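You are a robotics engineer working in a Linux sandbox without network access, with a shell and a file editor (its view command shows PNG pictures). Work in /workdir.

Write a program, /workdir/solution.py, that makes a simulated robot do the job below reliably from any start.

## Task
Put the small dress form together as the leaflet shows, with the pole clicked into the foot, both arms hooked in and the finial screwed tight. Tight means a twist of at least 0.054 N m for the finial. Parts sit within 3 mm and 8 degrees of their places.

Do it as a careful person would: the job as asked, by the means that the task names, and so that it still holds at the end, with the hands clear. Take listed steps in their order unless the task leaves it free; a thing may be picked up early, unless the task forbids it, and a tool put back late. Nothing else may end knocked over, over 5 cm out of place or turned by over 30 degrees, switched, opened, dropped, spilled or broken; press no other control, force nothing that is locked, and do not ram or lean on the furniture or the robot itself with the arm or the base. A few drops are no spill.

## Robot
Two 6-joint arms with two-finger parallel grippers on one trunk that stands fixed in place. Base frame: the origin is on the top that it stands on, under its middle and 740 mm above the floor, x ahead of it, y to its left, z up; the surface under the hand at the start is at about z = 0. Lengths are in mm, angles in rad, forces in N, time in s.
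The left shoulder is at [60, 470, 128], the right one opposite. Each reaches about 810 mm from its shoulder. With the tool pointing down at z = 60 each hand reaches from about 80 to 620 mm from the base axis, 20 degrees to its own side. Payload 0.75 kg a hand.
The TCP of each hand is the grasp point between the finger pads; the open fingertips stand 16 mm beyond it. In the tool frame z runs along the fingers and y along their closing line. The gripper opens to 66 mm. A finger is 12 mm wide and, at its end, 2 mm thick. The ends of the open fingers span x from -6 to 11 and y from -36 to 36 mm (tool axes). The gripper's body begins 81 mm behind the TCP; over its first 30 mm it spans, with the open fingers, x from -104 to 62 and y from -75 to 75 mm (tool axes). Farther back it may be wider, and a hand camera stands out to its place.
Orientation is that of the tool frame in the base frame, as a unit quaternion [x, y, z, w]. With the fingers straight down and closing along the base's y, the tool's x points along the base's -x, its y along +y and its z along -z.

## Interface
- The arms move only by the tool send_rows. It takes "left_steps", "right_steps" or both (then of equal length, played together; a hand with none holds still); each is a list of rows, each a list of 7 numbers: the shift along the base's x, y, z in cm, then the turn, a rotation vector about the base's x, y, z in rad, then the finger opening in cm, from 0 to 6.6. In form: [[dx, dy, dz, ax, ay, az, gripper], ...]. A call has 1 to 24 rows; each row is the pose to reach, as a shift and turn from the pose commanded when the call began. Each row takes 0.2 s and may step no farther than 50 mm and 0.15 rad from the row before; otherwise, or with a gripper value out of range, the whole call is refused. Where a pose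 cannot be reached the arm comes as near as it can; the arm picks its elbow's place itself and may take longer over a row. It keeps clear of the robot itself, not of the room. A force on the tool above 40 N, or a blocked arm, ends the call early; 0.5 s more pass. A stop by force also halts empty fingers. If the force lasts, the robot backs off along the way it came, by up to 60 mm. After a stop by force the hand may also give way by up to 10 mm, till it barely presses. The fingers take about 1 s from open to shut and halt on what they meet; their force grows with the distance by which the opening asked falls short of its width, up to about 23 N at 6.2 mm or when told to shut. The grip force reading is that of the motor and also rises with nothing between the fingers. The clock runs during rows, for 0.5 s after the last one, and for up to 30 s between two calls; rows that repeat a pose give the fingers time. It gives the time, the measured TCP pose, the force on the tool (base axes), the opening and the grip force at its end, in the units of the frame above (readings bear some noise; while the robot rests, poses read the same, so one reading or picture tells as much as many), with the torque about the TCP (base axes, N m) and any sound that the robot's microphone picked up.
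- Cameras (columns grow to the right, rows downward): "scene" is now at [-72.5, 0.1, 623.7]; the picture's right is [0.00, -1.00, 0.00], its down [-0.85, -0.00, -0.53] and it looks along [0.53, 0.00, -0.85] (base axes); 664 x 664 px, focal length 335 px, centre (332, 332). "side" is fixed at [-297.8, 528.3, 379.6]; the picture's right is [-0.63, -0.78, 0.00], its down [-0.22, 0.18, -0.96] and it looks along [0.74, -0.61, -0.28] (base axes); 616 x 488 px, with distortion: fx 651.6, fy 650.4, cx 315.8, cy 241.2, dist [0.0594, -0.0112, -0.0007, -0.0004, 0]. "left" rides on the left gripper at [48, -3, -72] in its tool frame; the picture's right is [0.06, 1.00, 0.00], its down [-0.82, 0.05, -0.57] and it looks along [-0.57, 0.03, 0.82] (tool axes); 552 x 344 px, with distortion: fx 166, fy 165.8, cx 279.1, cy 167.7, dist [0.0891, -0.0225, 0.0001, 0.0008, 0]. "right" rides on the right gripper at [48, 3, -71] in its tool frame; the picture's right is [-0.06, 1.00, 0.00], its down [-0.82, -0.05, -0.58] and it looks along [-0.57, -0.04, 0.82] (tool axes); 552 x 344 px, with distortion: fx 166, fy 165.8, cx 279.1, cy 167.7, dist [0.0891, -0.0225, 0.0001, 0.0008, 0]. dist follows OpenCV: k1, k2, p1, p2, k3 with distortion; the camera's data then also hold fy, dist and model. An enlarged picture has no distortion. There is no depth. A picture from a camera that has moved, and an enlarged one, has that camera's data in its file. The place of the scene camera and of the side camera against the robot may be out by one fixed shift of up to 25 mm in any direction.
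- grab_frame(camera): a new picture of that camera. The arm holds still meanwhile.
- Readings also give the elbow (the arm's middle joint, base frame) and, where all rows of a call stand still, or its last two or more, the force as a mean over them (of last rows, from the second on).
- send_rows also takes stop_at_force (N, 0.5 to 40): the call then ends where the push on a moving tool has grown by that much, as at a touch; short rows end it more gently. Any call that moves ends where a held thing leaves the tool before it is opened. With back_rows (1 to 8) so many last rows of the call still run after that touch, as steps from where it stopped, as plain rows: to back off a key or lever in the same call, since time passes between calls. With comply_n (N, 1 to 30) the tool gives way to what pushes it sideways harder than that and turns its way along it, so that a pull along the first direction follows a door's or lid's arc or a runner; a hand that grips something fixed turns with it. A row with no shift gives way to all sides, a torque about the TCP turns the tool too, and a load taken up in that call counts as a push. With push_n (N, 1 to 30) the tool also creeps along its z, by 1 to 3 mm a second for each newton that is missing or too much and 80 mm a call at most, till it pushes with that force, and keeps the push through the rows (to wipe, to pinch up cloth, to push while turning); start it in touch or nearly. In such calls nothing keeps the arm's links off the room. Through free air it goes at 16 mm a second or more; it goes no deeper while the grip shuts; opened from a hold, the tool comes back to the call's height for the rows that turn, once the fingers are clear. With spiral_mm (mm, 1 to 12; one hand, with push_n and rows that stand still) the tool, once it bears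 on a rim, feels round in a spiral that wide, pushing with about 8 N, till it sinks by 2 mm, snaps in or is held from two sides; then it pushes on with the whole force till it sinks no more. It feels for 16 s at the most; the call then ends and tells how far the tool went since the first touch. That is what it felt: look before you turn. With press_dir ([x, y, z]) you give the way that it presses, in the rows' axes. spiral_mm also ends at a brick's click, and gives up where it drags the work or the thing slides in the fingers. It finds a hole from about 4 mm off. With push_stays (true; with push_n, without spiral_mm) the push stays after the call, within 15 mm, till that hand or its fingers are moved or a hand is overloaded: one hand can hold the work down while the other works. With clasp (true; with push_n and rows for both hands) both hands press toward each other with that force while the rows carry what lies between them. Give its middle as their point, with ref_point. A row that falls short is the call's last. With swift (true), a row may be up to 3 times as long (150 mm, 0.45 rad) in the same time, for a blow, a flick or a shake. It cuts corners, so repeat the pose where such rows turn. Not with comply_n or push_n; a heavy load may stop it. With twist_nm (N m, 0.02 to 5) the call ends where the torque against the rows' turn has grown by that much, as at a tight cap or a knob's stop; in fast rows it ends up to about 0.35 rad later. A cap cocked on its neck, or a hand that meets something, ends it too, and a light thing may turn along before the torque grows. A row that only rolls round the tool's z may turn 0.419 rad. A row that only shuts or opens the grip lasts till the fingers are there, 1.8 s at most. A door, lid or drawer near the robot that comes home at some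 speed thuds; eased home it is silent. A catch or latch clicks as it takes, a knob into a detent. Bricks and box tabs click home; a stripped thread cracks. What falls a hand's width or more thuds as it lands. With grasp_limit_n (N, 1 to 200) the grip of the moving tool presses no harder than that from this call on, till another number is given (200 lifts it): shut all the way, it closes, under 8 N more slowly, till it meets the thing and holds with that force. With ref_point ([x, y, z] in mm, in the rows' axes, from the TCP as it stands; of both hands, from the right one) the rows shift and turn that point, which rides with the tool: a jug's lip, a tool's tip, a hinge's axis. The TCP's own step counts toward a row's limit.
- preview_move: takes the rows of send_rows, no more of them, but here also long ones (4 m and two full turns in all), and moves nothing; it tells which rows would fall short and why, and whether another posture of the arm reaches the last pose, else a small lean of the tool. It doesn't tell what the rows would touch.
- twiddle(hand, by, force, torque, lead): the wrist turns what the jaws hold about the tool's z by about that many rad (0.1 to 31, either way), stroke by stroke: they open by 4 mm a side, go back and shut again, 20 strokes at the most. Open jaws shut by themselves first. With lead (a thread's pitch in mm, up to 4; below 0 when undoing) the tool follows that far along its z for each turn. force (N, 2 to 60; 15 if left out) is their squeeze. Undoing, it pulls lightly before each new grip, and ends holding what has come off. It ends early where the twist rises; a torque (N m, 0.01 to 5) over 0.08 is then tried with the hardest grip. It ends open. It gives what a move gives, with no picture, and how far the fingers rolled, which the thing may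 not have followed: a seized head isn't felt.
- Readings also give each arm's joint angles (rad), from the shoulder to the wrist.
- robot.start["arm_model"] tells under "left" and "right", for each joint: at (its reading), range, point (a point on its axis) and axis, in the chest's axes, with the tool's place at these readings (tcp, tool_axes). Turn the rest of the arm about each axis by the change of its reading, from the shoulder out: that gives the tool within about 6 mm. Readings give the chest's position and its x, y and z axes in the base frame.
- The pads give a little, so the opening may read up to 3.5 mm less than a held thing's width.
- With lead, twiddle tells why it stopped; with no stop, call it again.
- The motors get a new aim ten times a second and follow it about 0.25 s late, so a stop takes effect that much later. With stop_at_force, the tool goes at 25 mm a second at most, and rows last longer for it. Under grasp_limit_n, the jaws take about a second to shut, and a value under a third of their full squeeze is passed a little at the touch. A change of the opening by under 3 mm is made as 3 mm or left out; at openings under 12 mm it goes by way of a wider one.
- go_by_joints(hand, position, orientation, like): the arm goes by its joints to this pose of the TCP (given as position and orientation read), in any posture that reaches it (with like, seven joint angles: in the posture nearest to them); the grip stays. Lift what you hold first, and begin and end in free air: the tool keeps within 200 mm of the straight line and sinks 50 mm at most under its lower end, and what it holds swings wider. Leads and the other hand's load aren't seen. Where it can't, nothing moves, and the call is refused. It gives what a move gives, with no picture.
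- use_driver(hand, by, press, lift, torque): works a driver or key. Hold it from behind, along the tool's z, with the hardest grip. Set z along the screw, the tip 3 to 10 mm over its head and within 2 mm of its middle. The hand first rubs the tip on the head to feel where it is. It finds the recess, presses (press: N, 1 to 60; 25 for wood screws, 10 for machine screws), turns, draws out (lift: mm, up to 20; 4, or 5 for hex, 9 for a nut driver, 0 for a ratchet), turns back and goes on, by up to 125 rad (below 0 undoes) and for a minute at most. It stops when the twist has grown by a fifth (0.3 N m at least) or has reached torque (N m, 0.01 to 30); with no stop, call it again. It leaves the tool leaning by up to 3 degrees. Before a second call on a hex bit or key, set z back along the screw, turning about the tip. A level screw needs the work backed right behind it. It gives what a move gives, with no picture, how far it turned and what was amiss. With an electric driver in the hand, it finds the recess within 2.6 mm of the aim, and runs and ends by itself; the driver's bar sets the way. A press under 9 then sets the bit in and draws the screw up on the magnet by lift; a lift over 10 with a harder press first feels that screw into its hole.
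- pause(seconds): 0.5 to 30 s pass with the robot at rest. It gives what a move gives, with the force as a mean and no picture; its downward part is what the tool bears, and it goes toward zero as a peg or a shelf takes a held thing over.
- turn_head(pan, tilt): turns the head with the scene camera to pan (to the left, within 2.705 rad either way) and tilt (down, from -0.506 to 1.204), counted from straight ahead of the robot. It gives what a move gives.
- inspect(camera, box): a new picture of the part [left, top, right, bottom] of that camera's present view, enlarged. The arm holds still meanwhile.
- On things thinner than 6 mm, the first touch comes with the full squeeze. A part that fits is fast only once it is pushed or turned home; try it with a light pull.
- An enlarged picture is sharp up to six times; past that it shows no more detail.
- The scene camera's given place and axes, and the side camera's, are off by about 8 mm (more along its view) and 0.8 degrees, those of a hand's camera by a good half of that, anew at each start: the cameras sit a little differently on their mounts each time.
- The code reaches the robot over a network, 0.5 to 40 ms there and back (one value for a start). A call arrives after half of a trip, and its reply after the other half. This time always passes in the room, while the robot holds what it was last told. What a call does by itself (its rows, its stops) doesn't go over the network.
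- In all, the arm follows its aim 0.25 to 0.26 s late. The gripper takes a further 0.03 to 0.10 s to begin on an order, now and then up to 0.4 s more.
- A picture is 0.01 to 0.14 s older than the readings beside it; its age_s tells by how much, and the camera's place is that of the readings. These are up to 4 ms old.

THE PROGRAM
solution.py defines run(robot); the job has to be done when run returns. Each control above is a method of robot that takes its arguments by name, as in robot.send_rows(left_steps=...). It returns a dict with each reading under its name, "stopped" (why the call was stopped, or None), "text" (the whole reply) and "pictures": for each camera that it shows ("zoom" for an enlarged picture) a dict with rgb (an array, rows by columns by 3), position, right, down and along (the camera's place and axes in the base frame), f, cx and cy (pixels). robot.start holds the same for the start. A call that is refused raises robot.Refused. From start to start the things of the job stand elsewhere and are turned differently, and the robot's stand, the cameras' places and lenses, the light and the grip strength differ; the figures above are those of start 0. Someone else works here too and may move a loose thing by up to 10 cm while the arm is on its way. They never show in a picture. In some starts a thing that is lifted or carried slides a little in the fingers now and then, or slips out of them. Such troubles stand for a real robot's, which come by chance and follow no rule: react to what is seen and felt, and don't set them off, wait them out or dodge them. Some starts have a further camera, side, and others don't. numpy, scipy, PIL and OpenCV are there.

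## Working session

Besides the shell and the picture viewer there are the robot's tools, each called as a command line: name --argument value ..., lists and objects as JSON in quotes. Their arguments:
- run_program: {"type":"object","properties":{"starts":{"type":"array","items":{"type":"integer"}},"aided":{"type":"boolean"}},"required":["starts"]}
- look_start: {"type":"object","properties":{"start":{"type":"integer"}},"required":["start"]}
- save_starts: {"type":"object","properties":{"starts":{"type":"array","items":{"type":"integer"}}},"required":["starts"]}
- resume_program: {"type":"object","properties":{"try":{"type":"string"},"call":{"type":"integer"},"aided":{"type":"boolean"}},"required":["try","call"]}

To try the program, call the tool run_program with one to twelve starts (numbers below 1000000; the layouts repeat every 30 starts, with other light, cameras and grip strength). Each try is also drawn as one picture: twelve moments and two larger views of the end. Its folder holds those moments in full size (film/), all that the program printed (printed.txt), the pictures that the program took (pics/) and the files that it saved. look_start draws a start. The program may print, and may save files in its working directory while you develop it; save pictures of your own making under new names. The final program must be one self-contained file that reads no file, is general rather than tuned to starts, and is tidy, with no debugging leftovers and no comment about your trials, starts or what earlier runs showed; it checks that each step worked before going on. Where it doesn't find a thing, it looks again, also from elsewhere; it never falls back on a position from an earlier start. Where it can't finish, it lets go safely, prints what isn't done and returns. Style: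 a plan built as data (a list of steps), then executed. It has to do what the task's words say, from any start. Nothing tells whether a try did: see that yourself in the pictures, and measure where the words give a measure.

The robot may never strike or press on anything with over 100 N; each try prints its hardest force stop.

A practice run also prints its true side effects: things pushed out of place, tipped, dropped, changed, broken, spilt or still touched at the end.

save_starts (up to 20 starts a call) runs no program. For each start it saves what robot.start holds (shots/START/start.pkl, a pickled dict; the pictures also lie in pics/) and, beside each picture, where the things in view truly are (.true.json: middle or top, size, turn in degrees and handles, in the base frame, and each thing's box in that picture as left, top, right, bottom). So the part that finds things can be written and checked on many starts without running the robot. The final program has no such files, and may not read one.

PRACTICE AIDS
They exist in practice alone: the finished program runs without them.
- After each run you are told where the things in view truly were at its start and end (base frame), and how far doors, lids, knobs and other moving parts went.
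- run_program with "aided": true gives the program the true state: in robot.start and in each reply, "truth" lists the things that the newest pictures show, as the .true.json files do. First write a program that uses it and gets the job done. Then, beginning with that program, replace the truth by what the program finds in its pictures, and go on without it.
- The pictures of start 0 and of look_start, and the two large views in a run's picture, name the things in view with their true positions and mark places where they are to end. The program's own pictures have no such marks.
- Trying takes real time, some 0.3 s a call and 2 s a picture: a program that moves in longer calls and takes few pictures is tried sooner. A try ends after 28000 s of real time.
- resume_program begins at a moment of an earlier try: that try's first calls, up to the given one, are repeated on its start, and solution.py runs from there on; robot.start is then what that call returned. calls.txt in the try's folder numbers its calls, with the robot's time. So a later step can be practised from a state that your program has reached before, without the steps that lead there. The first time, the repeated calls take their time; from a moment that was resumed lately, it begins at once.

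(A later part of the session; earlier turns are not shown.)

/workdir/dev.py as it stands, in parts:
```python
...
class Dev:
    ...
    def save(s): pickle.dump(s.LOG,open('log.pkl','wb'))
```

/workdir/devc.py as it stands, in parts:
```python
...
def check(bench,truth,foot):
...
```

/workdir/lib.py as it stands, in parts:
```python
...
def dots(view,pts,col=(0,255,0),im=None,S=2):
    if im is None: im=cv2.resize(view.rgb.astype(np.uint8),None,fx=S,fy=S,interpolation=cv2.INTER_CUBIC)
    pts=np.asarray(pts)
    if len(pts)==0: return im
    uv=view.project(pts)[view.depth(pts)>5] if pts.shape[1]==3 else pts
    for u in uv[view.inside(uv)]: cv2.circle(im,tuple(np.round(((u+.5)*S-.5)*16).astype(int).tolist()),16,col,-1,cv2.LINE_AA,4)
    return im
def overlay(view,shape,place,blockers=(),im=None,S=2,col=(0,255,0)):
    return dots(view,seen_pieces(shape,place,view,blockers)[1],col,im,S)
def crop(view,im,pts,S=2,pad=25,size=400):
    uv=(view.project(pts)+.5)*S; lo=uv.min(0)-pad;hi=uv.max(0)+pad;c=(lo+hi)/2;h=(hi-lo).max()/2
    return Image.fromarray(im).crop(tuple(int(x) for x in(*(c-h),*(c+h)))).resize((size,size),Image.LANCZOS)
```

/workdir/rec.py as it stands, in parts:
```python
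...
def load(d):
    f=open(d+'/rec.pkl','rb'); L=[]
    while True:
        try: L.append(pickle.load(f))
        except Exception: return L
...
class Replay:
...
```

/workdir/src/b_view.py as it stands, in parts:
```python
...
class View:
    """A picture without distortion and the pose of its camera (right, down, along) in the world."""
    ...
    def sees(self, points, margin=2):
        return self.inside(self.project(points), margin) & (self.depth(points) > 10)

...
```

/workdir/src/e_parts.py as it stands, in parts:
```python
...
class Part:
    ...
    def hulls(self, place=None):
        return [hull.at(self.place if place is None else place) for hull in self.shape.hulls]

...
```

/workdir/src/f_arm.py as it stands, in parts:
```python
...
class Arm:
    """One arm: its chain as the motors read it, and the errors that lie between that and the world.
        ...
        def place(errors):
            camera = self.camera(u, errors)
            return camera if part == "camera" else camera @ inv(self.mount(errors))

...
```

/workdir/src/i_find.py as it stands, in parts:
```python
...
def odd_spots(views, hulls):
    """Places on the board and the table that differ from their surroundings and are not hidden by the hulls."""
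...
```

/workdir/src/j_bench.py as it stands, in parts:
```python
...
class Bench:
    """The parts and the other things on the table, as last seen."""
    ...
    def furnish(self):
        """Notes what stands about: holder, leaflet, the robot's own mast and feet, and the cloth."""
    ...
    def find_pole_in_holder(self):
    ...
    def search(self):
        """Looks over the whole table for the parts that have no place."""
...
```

```bash
cd /workdir; cat src/f_arm.py src/g_space.py src/h_rig.py
```

```text
# ---------------------------------------------------------------- arm kinematics

JOINTS = [0, 1, 3, 4, 5, 6]
PLAY = np.array([6, 30, 17, 9, 9, 7]) * 1e-3
DROOP = np.array([[0, 0, 0], [2.4, 4.2, 1.9], [2.0, 2.1, 0], [8.5, 0, 0], [3.0, 0, 0], [0, 0, 0]]) * 1e-3
ERROR_SPREAD = np.r_[np.array([2, 1.5, 1.5, 5, 4, 5]) * DEG, spread([40, 40, 2], [0.1, 0.1, 2]), spread(4, 0.5)]


def about(axis, angles):
    """Rotation matrices about y (1) or z (2) for an array of angles."""
    out = np.zeros(np.shape(angles) + (3, 3))
    i, j = (axis + 1) % 3, (axis + 2) % 3
    out[..., axis, axis] = 1
    out[..., i, i] = out[..., j, j] = np.cos(angles)
    out[..., j, i], out[..., i, j] = np.sin(angles), -np.sin(angles)
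    return out


def read_camera(picture):
    u, _, vt = np.linalg.svd(np.array([picture["right"], picture["down"], picture["along"]], float).T)
    return pose(picture["position"], u @ vt)


class Arm:
    """One arm: its chain as the motors read it, and the errors that lie between that and the world.

    The errors are six joint offsets, the place of the base in the world and the seat of the hand camera.
    """

    def __init__(self, side, start):
        self.side, self.sign = side, 1 if side == "left" else -1
        model = start["arm_model"][side]
        self.signs = np.array([-self.sign, 1, 1, -self.sign, 1, -self.sign])
        points, at = np.array(model["point"])[JOINTS], np.array(model["at"])[JOINTS]
        self.limits = np.sort(np.array(model["range"])[JOINTS] * self.signs[:, None], axis=1)
        self.shoulder = points[1] + start["chest position"]
        upper = points[2] - points[1]
        self.lengths = norm(np.array([upper, points[4] - points[2], model["tcp"] - points[4]]))
        outward = about(2, at[0] * self.signs[0]) @ EX
        self.crank = np.arctan2(upper @ outward, upper[2]) - at[1]
        self.errors, self.first_base, self.sightings = np.zeros(18), np.eye(4), []
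        self.joints = at * self.signs
        self.update(start)
        self.seat = inv(self.read) @ read_camera(start["pictures"][side])
        self.aim, self.sag, self.lead = self.read, np.zeros(6), np.zeros(6)
        self.grip, self.load, self.held = self.opening, None, None

    def update(self, reply):
        turn = Rotation.from_quat(reply[self.side + "_orientation"]).as_matrix()
        self.read = pose(reply[self.side + "_position"], turn)
        self.joints = self.nearest(self.read, np.array(reply[self.side + "_joint angles"])[JOINTS] * self.signs)
        self.opening = reply[self.side + "_gripper_width"]
        self.force = np.array(reply[self.side + "_contact_force"])

    def chain(self, u):
        """Tool pose, wrist and elbow in the base frame for joint angles (one set or many)."""
        u = np.asarray(u, float)
        waist = about(2, u[..., 0])
        elbow = self.shoulder + self.lengths[0] * (waist @ about(1, u[..., 1] + self.crank))[..., 2]
        forearm = waist @ about(1, u[..., 1] + u[..., 2])
        wrist = elbow + self.lengths[1] * forearm[..., 2]
        tool = np.zeros(u.shape[:-1] + (4, 4))
        tool[..., :3, :3] = forearm @ about(2, u[..., 3]) @ about(1, u[..., 4]) @ about(2, u[..., 5])
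        tool[..., :3, 3], tool[..., 3, 3] = wrist + self.lengths[2] * tool[..., :3, 2], 1
        return tool, wrist, elbow

    def unchain(self, tool):
        """Joint angles with the elbow up and the wrist bent forward; a pose out of reach is cut short."""
        upper, fore, hand = self.lengths
        x, y, z = tool[:3, 3] - hand * tool[:3, 2] - self.shoulder
        span = np.sqrt(x * x + y * y + z * z)
        bend = np.arccos(np.clip((span ** 2 - upper ** 2 - fore ** 2) / (2 * upper * fore), -1, 1))
        lift = np.arctan2(np.hypot(x, y), z) - np.arctan2(fore * np.sin(bend), upper + fore * np.cos(bend))
        waist = np.arctan2(y, x)
        w = (about(2, waist) @ about(1, lift + bend)).T @ tool[:3, :3]
        return np.array([waist, lift - self.crank, bend + self.crank, np.arctan2(w[1, 2], w[0, 2]),
                         np.arccos(np.clip(w[2, 2], -1, 1)), np.arctan2(w[2, 1], -w[2, 0])])

    def nearest(self, tool, like):
        u = self.unchain(tool)
        if like[4] < 0:
            u[3:] = u[3] + np.pi, -u[4], u[5] + np.pi
        return like + wrap(u - like)

    def droop(self, u):
        """What has to be added to each joint's aim to make up for the weight of hand, wrist and elbow."""
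        tool, wrist, elbow = self.chain(u + 1e-3 * np.eye(7, 6))
        heights = np.c_[tool[:, 2, 2], wrist[:, 2] / 100, elbow[:, 2] / 100]
        return np.sum(DROOP * (heights[:6] - heights[6]), 1) / 1e-3

    def base(self, errors=None):
        return nudge(self.first_base, (self.errors if errors is None else errors)[6:12])

    def world(self, u):
        """True tool pose, wrist and elbow in the world for joint readings."""
        base = self.base()
        tool, wrist, elbow = self.chain(u + self.errors[:6])
        return base @ tool, apply(base, wrist), apply(base, elbow)

    def tool(self):
        return self.world(self.joints)[0]

    def readings_for(self, tool):
        """The joint readings at which the tool truly has this world pose."""
        u = self.unchain(inv(self.base()) @ tool) - self.errors[:6]
        u[3:] = wrap(u[3:])
        return u

    def freedom(self, u):
        """How far (rad) joint readings lie from limits, full stretch and a straight wrist."""
        u = np.asarray(u)
        limits = np.minimum(u - self.limits[:, 0], self.limits[:, 1] - u).min(-1)
        return np.minimum(limits, np.minimum(u[..., 2] - self.crank - 0.25, u[..., 4] - 0.2))

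    def mount(self, errors=None):
        return nudge(self.seat, (self.errors if errors is None else errors)[12:])

    def camera(self, u, errors=None):
        errors = self.errors if errors is None else errors
        return self.base(errors) @ self.chain(u + errors[:6])[0] @ self.mount(errors)

    def learn(self, u, camera, information):
        """Takes in where the hand camera truly was at these joint readings, and fits the errors anew."""
        covariance = np.linalg.inv(information + np.diag(spread(50, 20) ** -2)) + np.diag(spread(0.5, 0.1) ** 2)
        self.sightings.append((u, camera, np.linalg.cholesky(np.linalg.inv(covariance)).T))

        def misses(errors):
            return np.array([whiten @ gap(seen, self.camera(at, errors)) for at, seen, whiten in self.sightings])

        for round_ in range(4):
            now = misses(self.errors)
            weights = 1 / np.sqrt(1 + (norm(now) / 5) ** 2) if round_ else np.ones(len(now))
            rows = [((now - misses(self.errors + 1e-4 * step)) * weights[:, None]).ravel() / 1e-4
                    for step in np.diag(ERROR_SPREAD)]
            rows = np.array(rows).T
            self.certainty = rows.T @ rows + np.eye(18)
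            pull = rows.T @ (now * weights[:, None]).ravel() - self.errors / ERROR_SPREAD
            self.errors = self.errors + ERROR_SPREAD * np.linalg.solve(self.certainty, pull)
        return norm(misses(self.errors))

    def doubt(self, u, part="camera"):
        """Standard deviations of the camera's or the tool's world pose at these joint readings."""
        def place(errors):
            camera = self.camera(u, errors)
            return camera if part == "camera" else camera @ inv(self.mount(errors))

        rows = np.array([gap(place(self.errors + 1e-3 * step), place(self.errors)) / 1e-3
                         for step in np.diag(ERROR_SPREAD)])
        certainty = self.certainty if self.sightings else np.eye(18)
        return np.sqrt(np.diag(rows.T @ np.linalg.solve(certainty, rows)))
# ---------------------------------------------------------------- room for the arms

def finger_hull(side):
    levels = ((17, -2.5, 9, 2.5), (-52, -14, 32, 24), (-80, -12, 28, 24))
    return Hull([(x, side * y, z) for z, back, front, thick in levels for x in (back, front) for y in (0, thick)])


FINGERS = [finger_hull(1), finger_hull(-1)]
PALM = [box((-33, 25), (-76, 76), (-105, -68)), box((25, 62), (-14, 14), (-95, -64)),
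        box((-104, -33), (-22, 22), (-135, -93)), box((-35, 35), (-36, 36), (-215, -105))]
PALM_SKIN = np.vstack([hull.skin(14) for hull in PALM])
FINGER_SKINS = [hull.skin(5) for hull in FINGERS]
FINGER_SKINS = [skin[(skin[:, 2] > -20) | (np.arange(len(skin)) % 4 == 0)] for skin in FINGER_SKINS]
LINK_RADIUS = 42.0


def hand_hulls(tool, opening):
    jaws = [hull.at(tool @ pose(EY * side * opening / 2)) for hull, side in zip(FINGERS, (1, -1))]
    return jaws + [hull.at(tool) for hull in PALM]


def hand_skin(opening):
    return np.vstack([skin + EY * side * opening / 2 for skin, side in zip(FINGER_SKINS, (1, -1))] + [PALM_SKIN])


def link_points(arm, joints):
    """Points along the upper arm and the forearm."""
    _, wrist, elbow = arm.world(joints)
    shoulder = apply(arm.base(), arm.shoulder)
    share = np.linspace(0, 1, 8)[:, None]
    return np.concatenate([elbow[..., None, :] + share[:4] * (shoulder - elbow)[..., None, :],
                           elbow[..., None, :] + share * (wrist - elbow)[..., None, :]], -2)


def arm_hulls(arm, joints, opening):
    tool, wrist, elbow = arm.world(joints)
    ends = ((apply(arm.base(), arm.shoulder), elbow), (elbow, wrist))
    cube = box(*[(-0.8 * LINK_RADIUS, 0.8 * LINK_RADIUS)] * 3).corners
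    return hand_hulls(tool, opening) + [Hull(np.vstack([a + cube, b + cube])) for a, b in ends]


class Space:
    """What one arm, with its fingers so far apart and a load (points in tool axes), has to keep clear of."""

    def __init__(self, arm, hulls, opening, load=None, floor=True):
        self.arm, self.hulls, self.floor = arm, hulls, floor
        self.skin = hand_skin(opening) if load is None else np.vstack([hand_skin(opening), load])

    def room(self, points, enough):
        """Distance to the nearest obstacle for each set of points, up to enough."""
        least = np.full(len(points), float(enough))
        if self.floor:
            least = np.minimum(least, (points[..., 2] - BOARD_TOP * over_board(points, 3)).min(1))
        low, high = points.min(1), points.max(1)
        for hull in self.hulls:
            sets = np.nonzero(np.all((low < hull.high + enough) & (high > hull.low - enough), 1))[0]
            if len(sets):
                near = np.all((points[sets] > hull.low - enough) & (points[sets] < hull.high + enough), 2)
                np.minimum.at(least, sets[np.nonzero(near)[0]], hull.distance(points[sets][near]))
        return least

    def hand_room(self, tools, enough=30):
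        tools = np.reshape(tools, (-1, 4, 4))
        return self.room(self.skin @ tools[:, :3, :3].transpose(0, 2, 1) + tools[:, None, :3, 3], enough)

    def clearance(self, joints, enough=30):
        joints = np.reshape(joints, (-1, 6))
        links = self.room(link_points(self.arm, joints), enough + LINK_RADIUS) - LINK_RADIUS
        return np.minimum(self.hand_room(self.arm.world(joints)[0], enough), links)

    def route(self, start, goal, margin):
        """Corners of a path in joint angles that keeps the margin, or as much of it as its ends have."""
        ends = self.clearance([start, goal], margin)
        random = np.random.default_rng(1)

        def free(a, b):
            path = between(a, b, 0.025)
            away = np.stack([travel(path, start), travel(path, goal)], 1)
            needed = np.minimum(margin, (ends - 1 + 25 * away).min(1))
            return all(np.all(self.clearance(path[k::6], margin) >= needed[k::6]) for k in (3, 0, 5, 2, 4, 1)
                       if k < len(path))

        trees, trail = [[(start, None)], [(goal, None)]], [start, goal] if free(start, goal) else None
        for attempt in range(400):
            if trail:
                break
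            grown, other = trees[attempt % 2], trees[1 - attempt % 2]
            target = start + random.uniform(-0.2, 1.2) * (goal - start) + random.normal(0, 0.15 + attempt / 300, 6)
            target[1] -= random.uniform(0, 0.4)
            node = min(grown, key=lambda n: travel(n[0], target))
            target = node[0] + (target - node[0]) * min(1, random.uniform(0.1, 0.8) / travel(node[0], target))
            if self.arm.freedom(target) < 0.03 or not free(node[0], target):
                continue
            grown.append((target, node))
            for node in sorted(other, key=lambda n: travel(n[0], target))[:2] + other[:1]:
                if not trail and free(target, node[0]):
                    trail = (branch(grown[-1])[::-1] + branch(node))[::1 if attempt % 2 == 0 else -1]
        if not trail:
            raise Trouble(f"no clear way for the {self.arm.side} arm")
        corners = [0]
        while corners[-1] < len(trail) - 1:
            at = corners[-1]
            corners.append(next(k for k in range(len(trail) - 1, at, -1) if k == at + 1 or free(trail[at], trail[k])))
        return [trail[k] for k in corners]


def branch(node):
    return [node[0]] + (branch(node[1]) if node[1] else [])


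def travel(a, b):
    """Distance between joint angles, the joints weighed by how far they move the hand."""
    return norm((np.asarray(a) - b) * (1, 1, 0.8, 0.4, 0.45, 0.25))


def between(a, b, step):
    return np.linspace(a, b, int(np.ceil(travel(a, b) / step)) + 2)


def straight(start, end, step=6.0, turn=0.03):
    """Poses on the straight way from one pose to another, without the first."""
    whole = gap(end, start)
    count = int(max(1, np.ceil(norm(whole[:3]) / step), np.ceil(norm(whole[3:]) / turn)))
    return [nudge(start, whole * k / count) for k in range(1, count + 1)]
# ---------------------------------------------------------------- moving and looking

HAND_ZOOM = (0.25, 0.0, 0.75, 0.5)
OPEN = 66.0


class Rig:
    """The robot: moves that make up for the play of the joints, and pictures placed in the world."""

    def __init__(self, robot):
        self.robot = robot
        self.arms = [Arm(side, robot.start) for side in ("left", "right")]
        self.plain = {name: robot.start["pictures"][name] for name in ("scene", "left", "right")}
        self.scene_camera, self.heard = None, ""

    def other(self, arm):
        return self.arms[1 - self.arms.index(arm)]

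    def note(self, reply):
        for arm in self.arms:
            arm.update(reply)
        self.heard += " ".join(line for line in reply["text"].lower().splitlines() if "sound" in line or "heard" in line)

    def send(self, arm, aims, **options):
        """Plays tool poses (as the motors read them), one a row; tells why the robot stopped, if it did."""
        aims = [step for before, aim in zip([arm.aim] + aims, aims) for step in straight(before, aim, 45, 0.1)]
        for first in range(0, len(aims), 24):
            batch = aims[first:first + 24]
            rows = [[*(gap(aim, arm.aim) / (10, 10, 10, 1, 1, 1)).tolist(), float(arm.grip) / 10] for aim in batch]
            reply = self.robot.send_rows(**{arm.side + "_steps": rows}, **options)
            self.note(reply)
            arm.aim = batch[-1]
            if reply["stopped"]:
                arm.aim, arm.lead = arm.read, np.zeros(6)
                return reply["stopped"]
        return None

    def drive(self, arm, path, learn=True, **options):
        """Follows joint readings, each joint led by half its play in the way that it goes."""
        aims, reached, moved = [], arm.joints, np.zeros(6, bool)
        for joints in path:
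            moving = np.abs(joints - reached) > 0.0011
            arm.lead = np.where(moving, np.sign(joints - reached) * PLAY / 2, arm.lead)
            reached, moved = np.where(moving, joints, reached), moved | moving
            aims.append(arm.chain(joints + arm.droop(joints) + arm.sag + arm.lead)[0])
        stopped = self.send(arm, aims, **options)
        if learn and not stopped:
            arm.sag = np.clip(arm.sag + 0.5 * moved * (path[-1] - arm.joints), -0.015, 0.015)
        return stopped

    def follow(self, arm, corners, step=0.06):
        path = np.vstack([between(a, b, step)[1:] for a, b in zip(corners, corners[1:])])
        arm.sag = arm.sag * np.exp(-travel(corners[0], corners[-1]))
        ease = [path[-1] + share * (np.vstack([corners[0], path])[-2] - path[-1]) for share in (0.4, 0.1)]
        stopped = self.drive(arm, [*path[:-1], *ease, path[-1]])
        if stopped:
            raise Trouble(f"the {arm.side} arm was stopped on its way: {stopped}")

    def glide(self, arm, tool, step=6.0, **options):
        """Takes the tool straight to a world pose, so many mm a row."""
        return self.drive(arm, [arm.readings_for(p) for p in straight(arm.tool(), tool, step)], **options)

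    def settle(self, arm, tool, within=0.7, tries=5):
        """Works the tool to a nearby world pose; gives the mm that are left."""
        for _ in range(tries):
            miss = gap(tool, arm.tool())
            if norm(miss[:3]) < within and norm(miss[3:]) < within * 0.5 * DEG:
                break
            self.drive(arm, [arm.readings_for(tool)])
        return norm(gap(tool, arm.tool())[:3])

    def anchor(self, arm):
        """Makes the present pose the commanded one, from which rows count."""
        turn = Rotation.from_matrix(arm.read[:3, :3]).as_quat()
        aim = arm.read
        self.note(self.robot.go_by_joints(hand=arm.side, position=aim[:3, 3].tolist(), orientation=turn.tolist()))
        arm.aim, arm.sag, arm.lead = aim, np.zeros(6), np.zeros(6)

    def jaws(self, arm, opening, **options):
        arm.grip = float(np.clip(opening, 0, OPEN))
        self.send(arm, [arm.aim] * 2, **options)
        return arm.opening

    def picture(self, camera, part=None):
        """A new picture; part is the box to enlarge, in shares of the width and height."""
        if part is None:
            self.plain[camera] = self.robot.grab_frame(camera=camera)["pictures"][camera]
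            return self.plain[camera]
        height, width = self.plain[camera]["rgb"].shape[:2]
        corners = np.multiply(part, (width, height, width, height))
        return self.robot.inspect(camera=camera, box=corners.tolist())["pictures"]["zoom"]

    def part_round(self, name, camera, points, least):
        """The box of a camera's picture that holds the points and is no smaller than least."""
        plain = self.plain[name]
        local = apply(inv(camera), points)
        pixels = plain["f"] * local[:, :2] / np.maximum(local[:, 2:], 20) + (plain["cx"], plain["cy"])
        shares = np.clip(pixels / plain["rgb"].shape[1::-1], 0, 1)
        half = max(least, np.ptp(shares, axis=0).max()) / 2
        middle = np.clip((shares.min(0) + shares.max(0)) / 2, half, 1 - half)
        return np.r_[middle - half, middle + half]

    def scene_view(self, points=None):
        part = None if points is None else self.part_round("scene", self.scene_camera, points, 1 / 6)
        return View(self.picture("scene", part), self.scene_camera)

    def hand_view(self, arm, points=None):
        camera = arm.camera(arm.joints)
        part = HAND_ZOOM if points is None else self.part_round(arm.side, camera, points, 0.3)
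        return View(self.picture(arm.side, part), camera)

    def place_scene_camera(self):
        """Finds the scene camera's pose over the board, and from it roughly where the robot stands."""
        given = read_camera(self.picture("scene"))
        whole = View(self.plain["scene"], given)
        self.scene_camera = shifted(given, board_shift(whole, np.arange(-500, 201, 10.0)))
        views = [self.scene_view(np.array([(x, y + side, BOARD_TOP) for x in (-170, 150) for y in (-150, 150)]))
                 for side in (-190, 190)]
        views.append(self.scene_view(np.array([(x, y, BOARD_TOP) for x in (-170, 150) for y in (-300, 300)])))
        found = []
        for view in views:
            view.camera = self.scene_camera
            whole.camera = seek_grid(view, line_image(view)[0], 3 * DEG)
            if whole.camera is not None:
                guess = shifted(whole.camera, board_shift(whole, GRID_STEP * np.arange(-1, 2)))
                found.append(track_grid(views, guess, spread(10, 1)))
        if not found or max(f[2] for f in found) < 200:
            raise Trouble("the grid of the board is not to be seen")
        self.scene_camera = max(found, key=lambda f: f[2])[0]
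        if not any(arm.sightings for arm in self.arms):
            for arm in self.arms:
                arm.first_base = pose((self.scene_camera - given)[:3, 3] * (1, 1, 0))

    def sight_grid(self, arm, landmarks, view=None):
        """Finds the hand camera's pose from the grid and lets the arm learn its errors from it."""
        view = view or self.hand_view(arm)
        joints, expected = arm.joints, arm.camera(arm.joints)
        doubt = arm.doubt(joints) + spread(0.7, 0.15)
        guess, views = expected, [view]
        if doubt[:3].max() > 2.5 or doubt[3:].max() > 0.6 * DEG:
            guess = seek_grid(view, line_image(view)[0], min(3 * doubt[3:].max(), 10 * DEG) + DEG)
            if guess is None:
                return False
            views.append(View(self.picture(arm.side), guess))
            hand = hand_hulls(guess @ inv(arm.mount()), arm.opening)
            reach = np.ceil(3 * doubt[:2].max() / 10)
            guess = shifted(guess, outline_shift(views[1], landmarks, hand, 10 * np.arange(-min(reach, 7), min(reach, 7) + 1)))
        camera, information, count, share = track_grid(views, guess, 2 * doubt, (6, 4, 3, 2, 1.5))
        believed = count > 60 and share > 0.5 and np.all(np.abs(gap(camera, expected)) < 4.5 * doubt)
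        if believed:
            arm.learn(joints, camera, information)
        view.camera = arm.camera(joints)
        return believed
```

```bash
cd /workdir; cat src/i_find.py src/j_bench.py devc.py lib.py rec.py exp5.py truth.py mont.py
```

```text
# ---------------------------------------------------------------- finding the parts

MAP_X, MAP_Y, MAP_STEP = (-440, 200), (-470, 470), 2.0
BINS = 8


def floor_under(points):
    return BOARD_TOP * over_board(points)


def rested(part, place, way=EZ):
    """The pose moved along a way till the part just lies on the board or the table."""
    for _ in range(2):
        points = apply(place, part.skin)
        place = shifted(place, way / way[2] * (floor_under(points) - points[:, 2]).max())
    return place


def tint_of(colours, board):
    red, green, blue = np.moveaxis(colours - board, -1, 0)
    return np.stack([(red + green + blue) / 3, red - green, green - blue], -1)


def map_points(z):
    x, y = np.meshgrid(np.arange(*MAP_X, MAP_STEP), np.arange(*MAP_Y, MAP_STEP), indexing="ij")
    return np.stack([x, y, np.full_like(x, z)], -1)


def odd_spots(views, hulls):
    """Places on the board and the table that differ from their surroundings and are not hidden by the hulls."""
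    points = map_points(BOARD_TOP + 8)
    top, seen, hidden = np.zeros(points.shape, np.float32), np.zeros(points.shape[:2], bool), False
    for view in views:
        here = view.sees(points)
        top[here], seen = sample(view.log, view.project(points))[here], seen | here
    coarse = np.clip((top - 2.5) * 80, 0, 255).astype(np.uint8)
    odd = norm(coarse.astype(np.float32) - cv2.medianBlur(coarse, 71)) / 80 > 0.3
    hidden = np.zeros(odd.shape, np.uint8)
    for hull in hulls:
        shade = views[0].on_level(views[0].project(hull.corners), points[0, 0, 2])
        outline = cv2.convexHull(((shade[:, 1::-1] - points[0, 0, 1::-1]) / MAP_STEP).astype(np.int32))
        cv2.fillConvexPoly(hidden, outline, 1)
    odd &= seen & (cv2.dilate(hidden, np.ones((5, 5), np.uint8)) == 0)
    solid = cv2.morphologyEx(odd.astype(np.uint8), cv2.MORPH_OPEN, np.ones((3, 3), np.uint8))
    solid = cv2.morphologyEx(solid, cv2.MORPH_CLOSE, np.ones((7, 7), np.uint8))
    count, labels = cv2.connectedComponents(solid)
    spots = []
    for label in range(1, count):
        cells = points[labels == label]
        groups = int(np.ceil(np.ptp(cells, axis=0).max() / 125 * max(1, len(cells) / 2200)))
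        if groups <= 3:
            order = np.argsort(cells[:, np.argmax(np.ptp(cells, axis=0))])
            spots += [(chunk.mean(0), len(cells) * MAP_STEP ** 2) for chunk in np.array_split(cells[order], 2 * groups - 1)]
    return spots


def edge_maps(view):
    """For each of a few directions, how clear an edge of that direction lies at or beside each pixel."""
    down, right = np.gradient(view.log, axis=(0, 1))
    maps = []
    for angle in np.arange(BINS) * np.pi / BINS:
        across = norm(np.cos(angle) * right + np.sin(angle) * down)
        along = norm(np.cos(angle) * down - np.sin(angle) * right)
        clear = np.clip((across - 1.5 * along) / 0.08, 0, 1).astype(np.float32)
        maps.append(cv2.GaussianBlur(cv2.dilate(clear, np.ones((3, 3), np.uint8)), (0, 0), 1.0))
    return np.array(maps)


def slide_over(view, maps, shape, place, blockers, reach):
    """Slides a shape's edges over the picture; gives the best match and the pose, on the same level, that has it."""
    index, points, tangents, _ = seen_pieces(shape, place, view, blockers)
    if len(index) < 12:
        return 0.0, place
    some = slice(None, None, 1 + len(index) // 120)
    pixels, _, normals = view.frame(points[some], tangents[some])
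    bins = np.round(np.arctan2(normals[:, 1], normals[:, 0]) / np.pi * BINS).astype(int) % BINS
    wide = int(reach * view.f / view.depth(points).mean() / 2)
    ticks = 2 * np.arange(-wide, wide + 1)
    columns, rows = (np.clip(np.round(pixels[:, k, None]).astype(int) + ticks, 0, view.size[k] - 1) for k in (0, 1))
    weights = shape.pieces[index[some], 16]
    scores = np.tensordot(weights, maps[bins[:, None, None], rows[:, :, None], columns[:, None, :]], 1) / weights.sum()
    row, column = np.unravel_index(np.argmax(scores), scores.shape)
    middle = points.mean(0)
    moved = view.on_level(view.project(middle) + (ticks[column], ticks[row]), middle[2])
    return scores.max(), shifted(place, moved - middle)


def hunch(view, maps, part, spot, rest, blockers):
    """The best match of a part that lies in a given way somewhere near a spot."""
    period = 2 * np.pi / (part.fold if abs(rest[2, 2]) > 0.5 else min(part.fold, 1))
    size = norm(np.ptp(part.skin, axis=0)[:2] if abs(rest[2, 2]) > 0.5 else np.ptp(part.skin, axis=0))
    guesses = []
    for yaw in np.arange(0, period - 1e-6, np.clip(7 / size, 2 * DEG, 15 * DEG)):
        place = upright(spot, yaw) @ rest @ pose(-part.middle)
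        place = rested(part, place, unit(view.camera[:3, 3] - spot))
        guesses.append(slide_over(view, maps, part.shape, place, blockers, 24))
    return max(guesses, key=lambda guess: guess[0])


def fit_lying(part, guess, views, blockers, tilt, reaches=(4, 2.5, 1.5, 0.8, 0.5)):
    """Fits a part that lies on the floor, leaning from the guess by about tilt degrees."""
    way = unit(views[0].camera[:3, 3] - guess[:3, 3])
    for some in (reaches[:-2], reaches[-3:]):
        guess = rested(part, guess, way)
        fit = fit_shapes([(part.shape, guess, spread([4, 4, 0.3 + tilt / 4], [tilt, tilt, 8]))], views, blockers, some)[0]
        guess = fit.place
    return fit


def shows_tint(part, place, view, board, blockers):
    points = seen_pieces(part.shape, place, view, blockers)[1]
    if part.tint is None or len(points) < 5:
        return True
    inner = np.array([(hull.low + hull.high) / 2 for hull in part.hulls(place)])
    inner = inner[np.argmin(norm(points[:, None] - inner), 1)]
    tint = tint_of(np.median(sample(view.log, view.project(0.7 * points + 0.3 * inner)), 0), board)
    return min(TINTS, key=lambda name: norm((tint - TINTS[name]) * (0.4, 1, 1))) == part.tint
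# ---------------------------------------------------------------- what is where

class Bench:
    """The parts and the other things on the table, as last seen."""

    def __init__(self, rig):
        self.rig, self.parts = rig, kit()
        self.board_colour = None
        self.fixed = []

    def furnish(self):
        """Notes what stands about: holder, leaflet, the robot's own mast and feet, and the cloth."""
        base = self.rig.arms[0].first_base
        leaflet = Hull([(x, y, z) for x, z in ((153, 0), (355, 0), (355, 277), (240, 277)) for y in (-214, 214)])
        mast = Hull(np.vstack([ring(0, 56, 56, 8), ring(80, 56, 56, 8), ring(714, 45, 45, 8) - 162 * EX]))
        feet = [cylinder(arm.shoulder, radius, 0, top) for arm in self.rig.arms for radius, top in ((108, 22), (72, 75))]
        self.fixed = [box((-14, 14), (-14, 14), (0, 28)).at(HOLDER), leaflet] + [h.at(base) for h in [mast] + feet]
        view = self.rig.scene_view()
        board = np.array([(x, y, BOARD_TOP) for x in range(-150, 100, 10) for y in range(-330, 330, 10)])
        self.board_colour = np.median(sample(view.log, view.project(board)), 0)
        table = np.array([(x, y, 30.0) for x in range(-300, 400, 8) for y in range(-700, 700, 8) if abs(y) > 330])
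        tint = tint_of(sample(view.log, view.project(table)), self.board_colour)
        red = view.sees(table) & (tint[:, 1] > 0.3) & (tint[:, 2] < 0.05)
        for side in (1, -1):
            cloth = table[red & (side * table[:, 1] > 0)]
            if len(cloth) > 40:
                self.fixed.append(Hull(np.vstack([cloth - 30 * EZ, cloth + 45 * EZ])))

    def hulls(self, without=(), arms=()):
        parts = [part for part in self.parts.values() if part.place is not None and part not in without]
        return (self.fixed + [hull for part in parts for hull in part.hulls()]
                + [hull for arm in arms for hull in arm_hulls(arm, arm.joints, arm.opening)])

    def blockers(self, *parts):
        return self.hulls(parts, self.rig.arms)

    def find_pole_in_holder(self):
        part = self.parts["pole"]
        view = self.rig.scene_view(apply(HOLDER, part.skin))
        maps, blockers = edge_maps(view), self.blockers(part)
        leans = np.arange(-4, 4.1, 0.5) * DEG
        guesses = [slide_over(view, maps, part.shape, nudge(HOLDER, np.r_[0, 0, 0, a, b, 0]), blockers, 2)
                   for a in leans for b in leans[::2]]
        guess = max(guesses, key=lambda g: g[0])[1]
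        fit = fit_shapes([(part.shape, guess, spread([0.7, 0.7, 0.3], 2))], [view], blockers, (2, 1.5, 0.8, 0.5))[0]
        if fit.share > 0.4:
            part.place = fit.place
        return fit

    def search(self):
        """Looks over the whole table for the parts that have no place."""
        corners = [[(x, y, 0) for x in xs for y in ys] for xs in ((MAP_X[0], -110), (-130, MAP_X[1]))
                   for ys in ((MAP_Y[0], 10), (-10, MAP_Y[1]))]
        views = [self.rig.scene_view(np.array(some)) for some in corners]
        maps, closer = [edge_maps(view) for view in views], []
        for unusual in (False, True):
            missing = [part for part in self.parts.values() if part.place is None]
            if not missing:
                return
            blockers, found = self.blockers(), []
            for spot, area in odd_spots(views, blockers):
                k = np.argmin([np.abs(view.project(spot) - view.size / 2).max() for view in views])
                guesses = []
                for part in {part.name: part for part in missing}.values():
                    first = part.rests[1:] if part.name in ("pole", "padded arm") else part.rests[:1]
                    if area < 0.25 * np.prod(np.sort(np.ptp(part.skin, axis=0))[:2]) and part.name != "neck block":
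                        continue
                    for rest in (part.rests if unusual and len(first) == 1 else first):
                        score, place = hunch(views[k], maps[k], part, spot, rest, blockers)
                        if score > 0.3 and shows_tint(part, place, views[k], self.board_colour, blockers):
                            guesses.append((score, part, place))
                for score, part, place in guesses:
                    if unusual or score > 0.75 * max(guess[0] for guess in guesses):
                        found.append((self.verify(part, place, closer, blockers, unusual), part.name))
            self.found = found
            for fit, name in sorted(found, key=lambda f: -f[0].share * f[0].count ** 0.1):
                part = next((p for p in missing if p.name == name and p.place is None), None)
                if part and fit.share > (0.5 if unusual else 0.6) and not self.taken(apply(fit.place, part.skin)):
                    part.place = fit.place

    def taken(self, points):
        return any(np.mean(hull.distance(points) < 2) > 0.15 for hull in self.hulls())

    def verify(self, part, guess, closer, blockers, unusual):
        """Fits a guess in an enlarged picture, flat on the floor and, if that is poor, leaning."""
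        points = apply(guess, part.skin)
        view = next((view for view in closer if view.sees(points, 25).all()), None)
        if view is None:
            view = self.rig.scene_view(np.vstack([points - 12, points + 12]))
            closer.append(view)
        fits = [fit_lying(part, guess, [view], blockers, 3 if part.name == "padded arm" else 0.3)]
        on_rim = 0 < over_board(points, -4).mean() and over_board(points, 4).mean() < 1
        if (on_rim or unusual) and fits[0].share < 0.85:
            turns = [EX * 0] + [bearing(way) * 20 * DEG for way in range(0, 360, 60)]
            for turn in turns:
                leaning = nudge(guess @ pose(part.middle), np.r_[0, 0, 0, turn]) @ pose(-part.middle)
                fits.append(fit_lying(part, leaning, [view], blockers, 10, (5, 4, 2.5, 1.5, 0.8, 0.5)))
                fits[-1].share -= 0.05
        return max(fits, key=lambda fit: fit.share)
# dev helpers on top of lib (exec after lib)
from rec import *
def truth_place(t,foot):
    return np.array(t['centre'])-foot
def foot_of(robot): return np.array([t for t in robot.start['truth'] if 'foot' in t['name']][0]['centre'])*(1,1,0)
def park(rig):
    for arm in rig.arms:
        u=arm.joints.copy(); u[1]-=.25
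        rig.follow(arm,[arm.joints,u,arm.readings_for(aimed((230,arm.sign*400,330),0,0))]); rig.anchor(arm); arm.park=arm.joints
    rig.note(rig.robot.turn_head(pan=0.0,tilt=1.0)); rig.place_scene_camera()
def check(bench,truth,foot):
    out=[]
    for k,p in bench.parts.items():
        T=[t for t in truth if p.name in t['name']]
        if p.place is None: out.append(k+' MISSING'); continue
        if not T: out.append(k+' ?'); continue
        t=min(T,key=lambda t:norm(t['centre']-foot-p.centre())); e=p.centre()-(t['centre']-foot)
        dy=wrap(yaw_of(p.place)-t['yaw']*DEG,2*np.pi/p.fold)/DEG if k!='finial' and 'arm' not in k else 0
        dt=lean_of(p.place)/DEG-t['tilt']
        if norm(e)>1.6 or abs(dy)>2 or abs(dt)>3: out.append('%s %s yaw %.0f tilt %.0f/%d'%(k,e.round(1),dy,lean_of(p.place)/DEG,t['tilt']))
    return out
def pack(v): return dict(rgb=v.rgb.astype(np.uint8),f=v.f,cx=v.centre[0]+.5,cy=v.centre[1]+.5),v.camera
import glob,pickle,sys,time; sys.path.insert(0,"/workdir")
for _f in sorted(glob.glob('/workdir/src/*.py')): exec(compile(open(_f).read(),_f,'exec'))
from PIL import Image
from mont import mont
np.set_printoptions(precision=2,suppress=True,linewidth=200)
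def campose(p):
    R=np.array([p['right'],p['down'],p['along']]).T; u,_,vt=np.linalg.svd(R); return pose(p['position'],u@vt)
def pinhole(p): return p
def dots(view,pts,col=(0,255,0),im=None,S=2):
    if im is None: im=cv2.resize(view.rgb.astype(np.uint8),None,fx=S,fy=S,interpolation=cv2.INTER_CUBIC)
    pts=np.asarray(pts)
    if len(pts)==0: return im
    uv=view.project(pts)[view.depth(pts)>5] if pts.shape[1]==3 else pts
    for u in uv[view.inside(uv)]: cv2.circle(im,tuple(np.round(((u+.5)*S-.5)*16).astype(int).tolist()),16,col,-1,cv2.LINE_AA,4)
    return im
def overlay(view,shape,place,blockers=(),im=None,S=2,col=(0,255,0)):
    return dots(view,seen_pieces(shape,place,view,blockers)[1],col,im,S)
def crop(view,im,pts,S=2,pad=25,size=400):
    uv=(view.project(pts)+.5)*S; lo=uv.min(0)-pad;hi=uv.max(0)+pad;c=(lo+hi)/2;h=(hi-lo).max()/2
    return Image.fromarray(im).crop(tuple(int(x) for x in(*(c-h),*(c+h)))).resize((size,size),Image.LANCZOS)
import pickle,glob,numpy as np,copy,os
from PIL import Image
def strip(r):
    r=dict(r); r['pictures']={k:{a:b for a,b in p.items() if a!='rgb'} for k,p in r.get('pictures',{}).items()}; return r
class Recorder:
    def __init__(s,robot):
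        s._r=robot; s.start=robot.start; s.Refused=robot.Refused; s.n=0; s.f=open('rec.pkl','wb'); s.last=robot.start
        pickle.dump(('start',{},strip(robot.start)),s.f)
    def __getattr__(s,name):
        def call(**k):
            s.n+=1
            try: r=getattr(s._r,name)(**k)
            except s.Refused as e: pickle.dump((name,k,{'refused':str(e)}),s.f); s.f.flush(); raise
            pickle.dump((name,k,strip(r)),s.f); s.f.flush(); s.last=r; return r
        return call
def load(d):
    f=open(d+'/rec.pkl','rb'); L=[]
    while True:
        try: L.append(pickle.load(f))
        except Exception: return L
class End(BaseException): pass
class Replay:
    class Refused(Exception): pass
    def __init__(s,d,stop=10**9):
        s.d=d; s.L=load(d); s.n=0; s.stop=stop; s.files={}
        for f in sorted(glob.glob(d+'/pics/*.png'),key=lambda f:int(os.path.basename(f).split('_')[0])): s.files.setdefault(os.path.basename(f).split('_')[1][:-4],[]).append(f)
        s.start=s.fill(s.L[0][2]); s.last=s.start
    def fill(s,r):
        r=copy.deepcopy(r)
        for k,p in r['pictures'].items(): s.file=s.files[k].pop(0); p['rgb']=np.array(Image.open(s.file).convert('RGB'))
        return r
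    def __getattr__(s,name):
        def call(**k):
            s.n+=1
            if s.n>=min(len(s.L),s.stop): raise End()
            n,kk,r=s.L[s.n]
            if n!=name: print('replay diverged at',s.n,n,name); raise End()
            if 'refused' in r: raise s.Refused(r['refused'])
            s.last=s.fill(r); return s.last
        return call
exec(open('/workdir/lib.py').read()); exec(open('/workdir/devc.py').read())
def run(robot):
    if not isinstance(robot,Replay): robot=Recorder(robot)
    rig=Rig(robot); park(rig); foot=foot_of(robot); V=[]
    bench=Bench(rig); bench.furnish()
    V.append(pack(rig.scene_view())); V.append(pack(rig.scene_view(apply(HOLDER,bench.parts['pole'].skin))))
    for xs in ((MAP_X[0], -110), (-130, MAP_X[1])):
        for ys in ((MAP_Y[0], 10), (-10, MAP_Y[1])): V.append(pack(rig.scene_view(np.array([(x, y, 0) for x in xs for y in ys]))))
    tr=robot.last['truth'] if 'truth' in robot.last else robot.start['truth']
    for t in robot.start['truth']:
        if t['name'] not in('leaflet','brown project board','square pole'):
            c=t['centre']-foot
            if not any(View(*v).sees(box(*[(x-45,x+45) for x in c[:2]],(0,40)).corners,20).all() for v in V[6:]): V.append(pack(rig.scene_view(c[None])))
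    pickle.dump((V,robot.start['truth'],foot,[a.joints for a in rig.arms],rig.arms[0].first_base),open('v.pkl','wb'))
import json,glob,pickle,numpy as np
def truth(s):
    T={}
    for cam in ['scene','side','left','right']:
        try: d=json.load(open(f'/workdir/shots/{s}/pics/000_{cam}.true.json'))
        except Exception: continue
        for t in d['things']:
            key=(t['name'],tuple(t['centre']))
            T.setdefault(key,t)
    return list(T.values())
import sys
from PIL import Image
def mont(files,out,cols=2,scale=1.0):
    ims=[Image.open(f).convert('RGB') if isinstance(f,str) else f for f in files]
    ims=[m.resize((int(m.width*scale),int(m.height*scale)),Image.LANCZOS) for m in ims]
    w=max(m.width for m in ims);h=max(m.height for m in ims)
    rows=(len(ims)+cols-1)//cols
    W=Image.new('RGB',(w*cols,h*rows))
    for i,m in enumerate(ims): W.paste(m,(w*(i%cols),h*(i//cols)))
    W.save(out)
if __name__=='__main__':
    mont(sys.argv[4:],sys.argv[1],int(sys.argv[2]),float(sys.argv[3]))
```

View /workdir/start0/pics/000_scene.png

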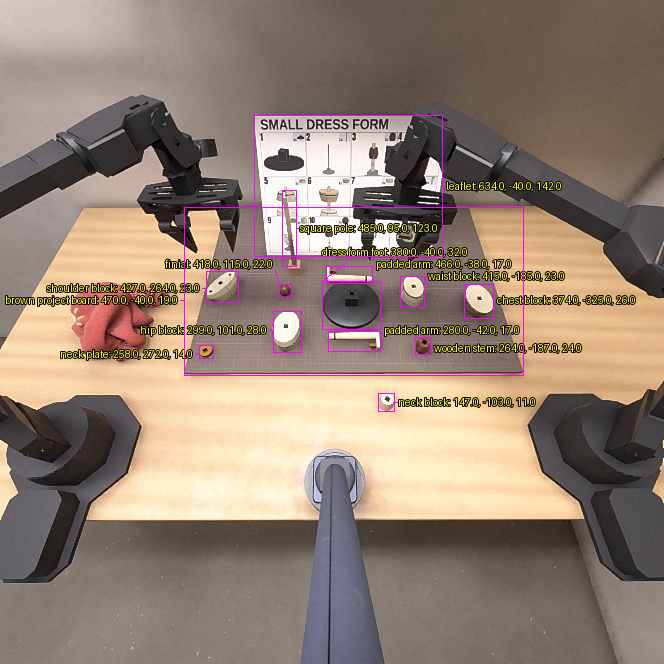

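```bash
cd /workdir; sed -i 's/self.grip, self.load, self.held = self.opening, None, None/self.grip, self.load, self.held = min(self.opening, 66.0), None, None/' src/f_arm.py
cat > t_find.py <<'EOF'
exec(open('/workdir/lib.py').read()); exec(open('/workdir/devc.py').read())
class FakeRig:
    def __init__(s,d):
        V,s.truth,s.foot,J,fb=pickle.load(open(d+'/v.pkl','rb'))
        s.V=[View(*v) for v in V]; R=Replay(d)
        s.arms=[Arm(x,R.start) for x in('left','right')]
        for a,j in zip(s.arms,J): a.joints=j; a.first_base=fb
        s.n=0
    def scene_view(s,points=None):
        s.n+=1
        if points is None: return s.V[0]
        if s.n==2: return s.V[1]
        if s.n<=6: return s.V[s.n-1]
        c=[v for v in s.V[6:]+s.V[2:6] if v.sees(points).all()]
        return c[0] if c else max(s.V[2:],key=lambda v:v.sees(points).mean())
for st in sys.argv[1:]:
    rig=FakeRig('runs/015_start'+st); b=Bench(rig); b.furnish(); t=time.time()
    f=b.find_pole_in_holder(); print(st,'pole',round(f.share,2),round(time.time()-t,1)); b.search()
    print(st,round(time.time()-t,1),'s',rig.n,'pics',check(b,rig.truth,rig.foot))
    print(sorted([(round(f.share,2),n,f.place[:2,3].round().tolist()) for f,n in b.found],reverse=True))
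EOF
python3 t_find.py 7
```

```text
7 pole 0.94 0.5
7 23.2 s 12 pics ['foot MISSING', 'first arm MISSING', 'second arm MISSING', 'finial [-6.3  3.5  1.5] yaw 0 tilt 155/0']
[(np.float64(0.75), 'finial', [84.0, -314.0]), (np.float64(0.75), 'finial', [82.0, -313.0]), (np.float64(0.71), 'finial', [76.0, -323.0])]
```

```bash
cd /workdir; cat >> t_find.py <<'EOF'
    for t in rig.truth: print(t['name'],(t['centre']-rig.foot),t['yaw'],t['tilt'])
    v=rig.V[0]; sp=odd_spots(rig.V[2:6],b.hulls(list(b.parts.values())[2:],rig.arms)); print([(s[:2].round().tolist(),a) for s,a in sp])
    im=dots(v,np.array([s for s,a in sp]),(255,0,0))
    for p in b.parts.values():
        if p.place is not None: overlay(v,p.shape,p.place,im=im)
    Image.fromarray(im).crop((250,300,1100,950)).save('m1.png')
EOF
python3 t_find.py 7
```

```text
7 pole 0.94 0.5
7 22.3 s 12 pics ['foot MISSING', 'first arm MISSING', 'second arm MISSING', 'finial [-6.3  3.5  1.5] yaw 0 tilt 155/0']
[(np.float64(0.75), 'finial', [84.0, -314.0]), (np.float64(0.75), 'finial', [82.0, -313.0]), (np.float64(0.71), 'finial', [76.0, -323.0])]
wooden stem [-104. -113.   24.] -175.0 0
hip block [ 10. 260.  28.] 6.0 0
waist block [  95. -220.   23.] -102.0 0
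chest block [ -29. -267.   26.] 113.0 0
shoulder block [-10. 125.  23.] -6.0 0
neck block [-156.  169.   20.] 9.0 0
neck plate [  71. -121.   14.] 175.0 0
padded arm [-100.   -2.   17.] 0.0 88
padded arm [86.  2. 17.] -180.0 88
square pole [105. 135. 123.] -90.0 0
finial [  86. -315.   22.] -61.0 0
dress form foot [ 0.  0. 32.] -90.0 0
brown project board [90.  0. 19.] -90.0 0
leaflet [254.   0. 142.] -90.0 0
[([-439.0, 441.0], 64.0), ([-397.0, -419.0], 120.0), ([-394.0, 303.0], 312.0), ([-157.0, -325.0], 1792.0), ([-174.0, 150.0], 60.0), ([-154.0, 174.0], 728.0), ([-155.0, 325.0], 1892.0), ([-104.0, -115.0], 1316.0), ([-46.0, -289.0], 10812.0), ([-14.0, -290.0], 10812.0), ([44.0, -314.0], 10812.0), ([-7.0, 127.0], 3888.0), ([-13.0, 279.0], 10548.0), ([22.0, 282.0], 10548.0), ([59.0, 303.0], 10548.0), ([68.0, -122.0], 864.0), ([101.0, -219.0], 3816.0)]
```

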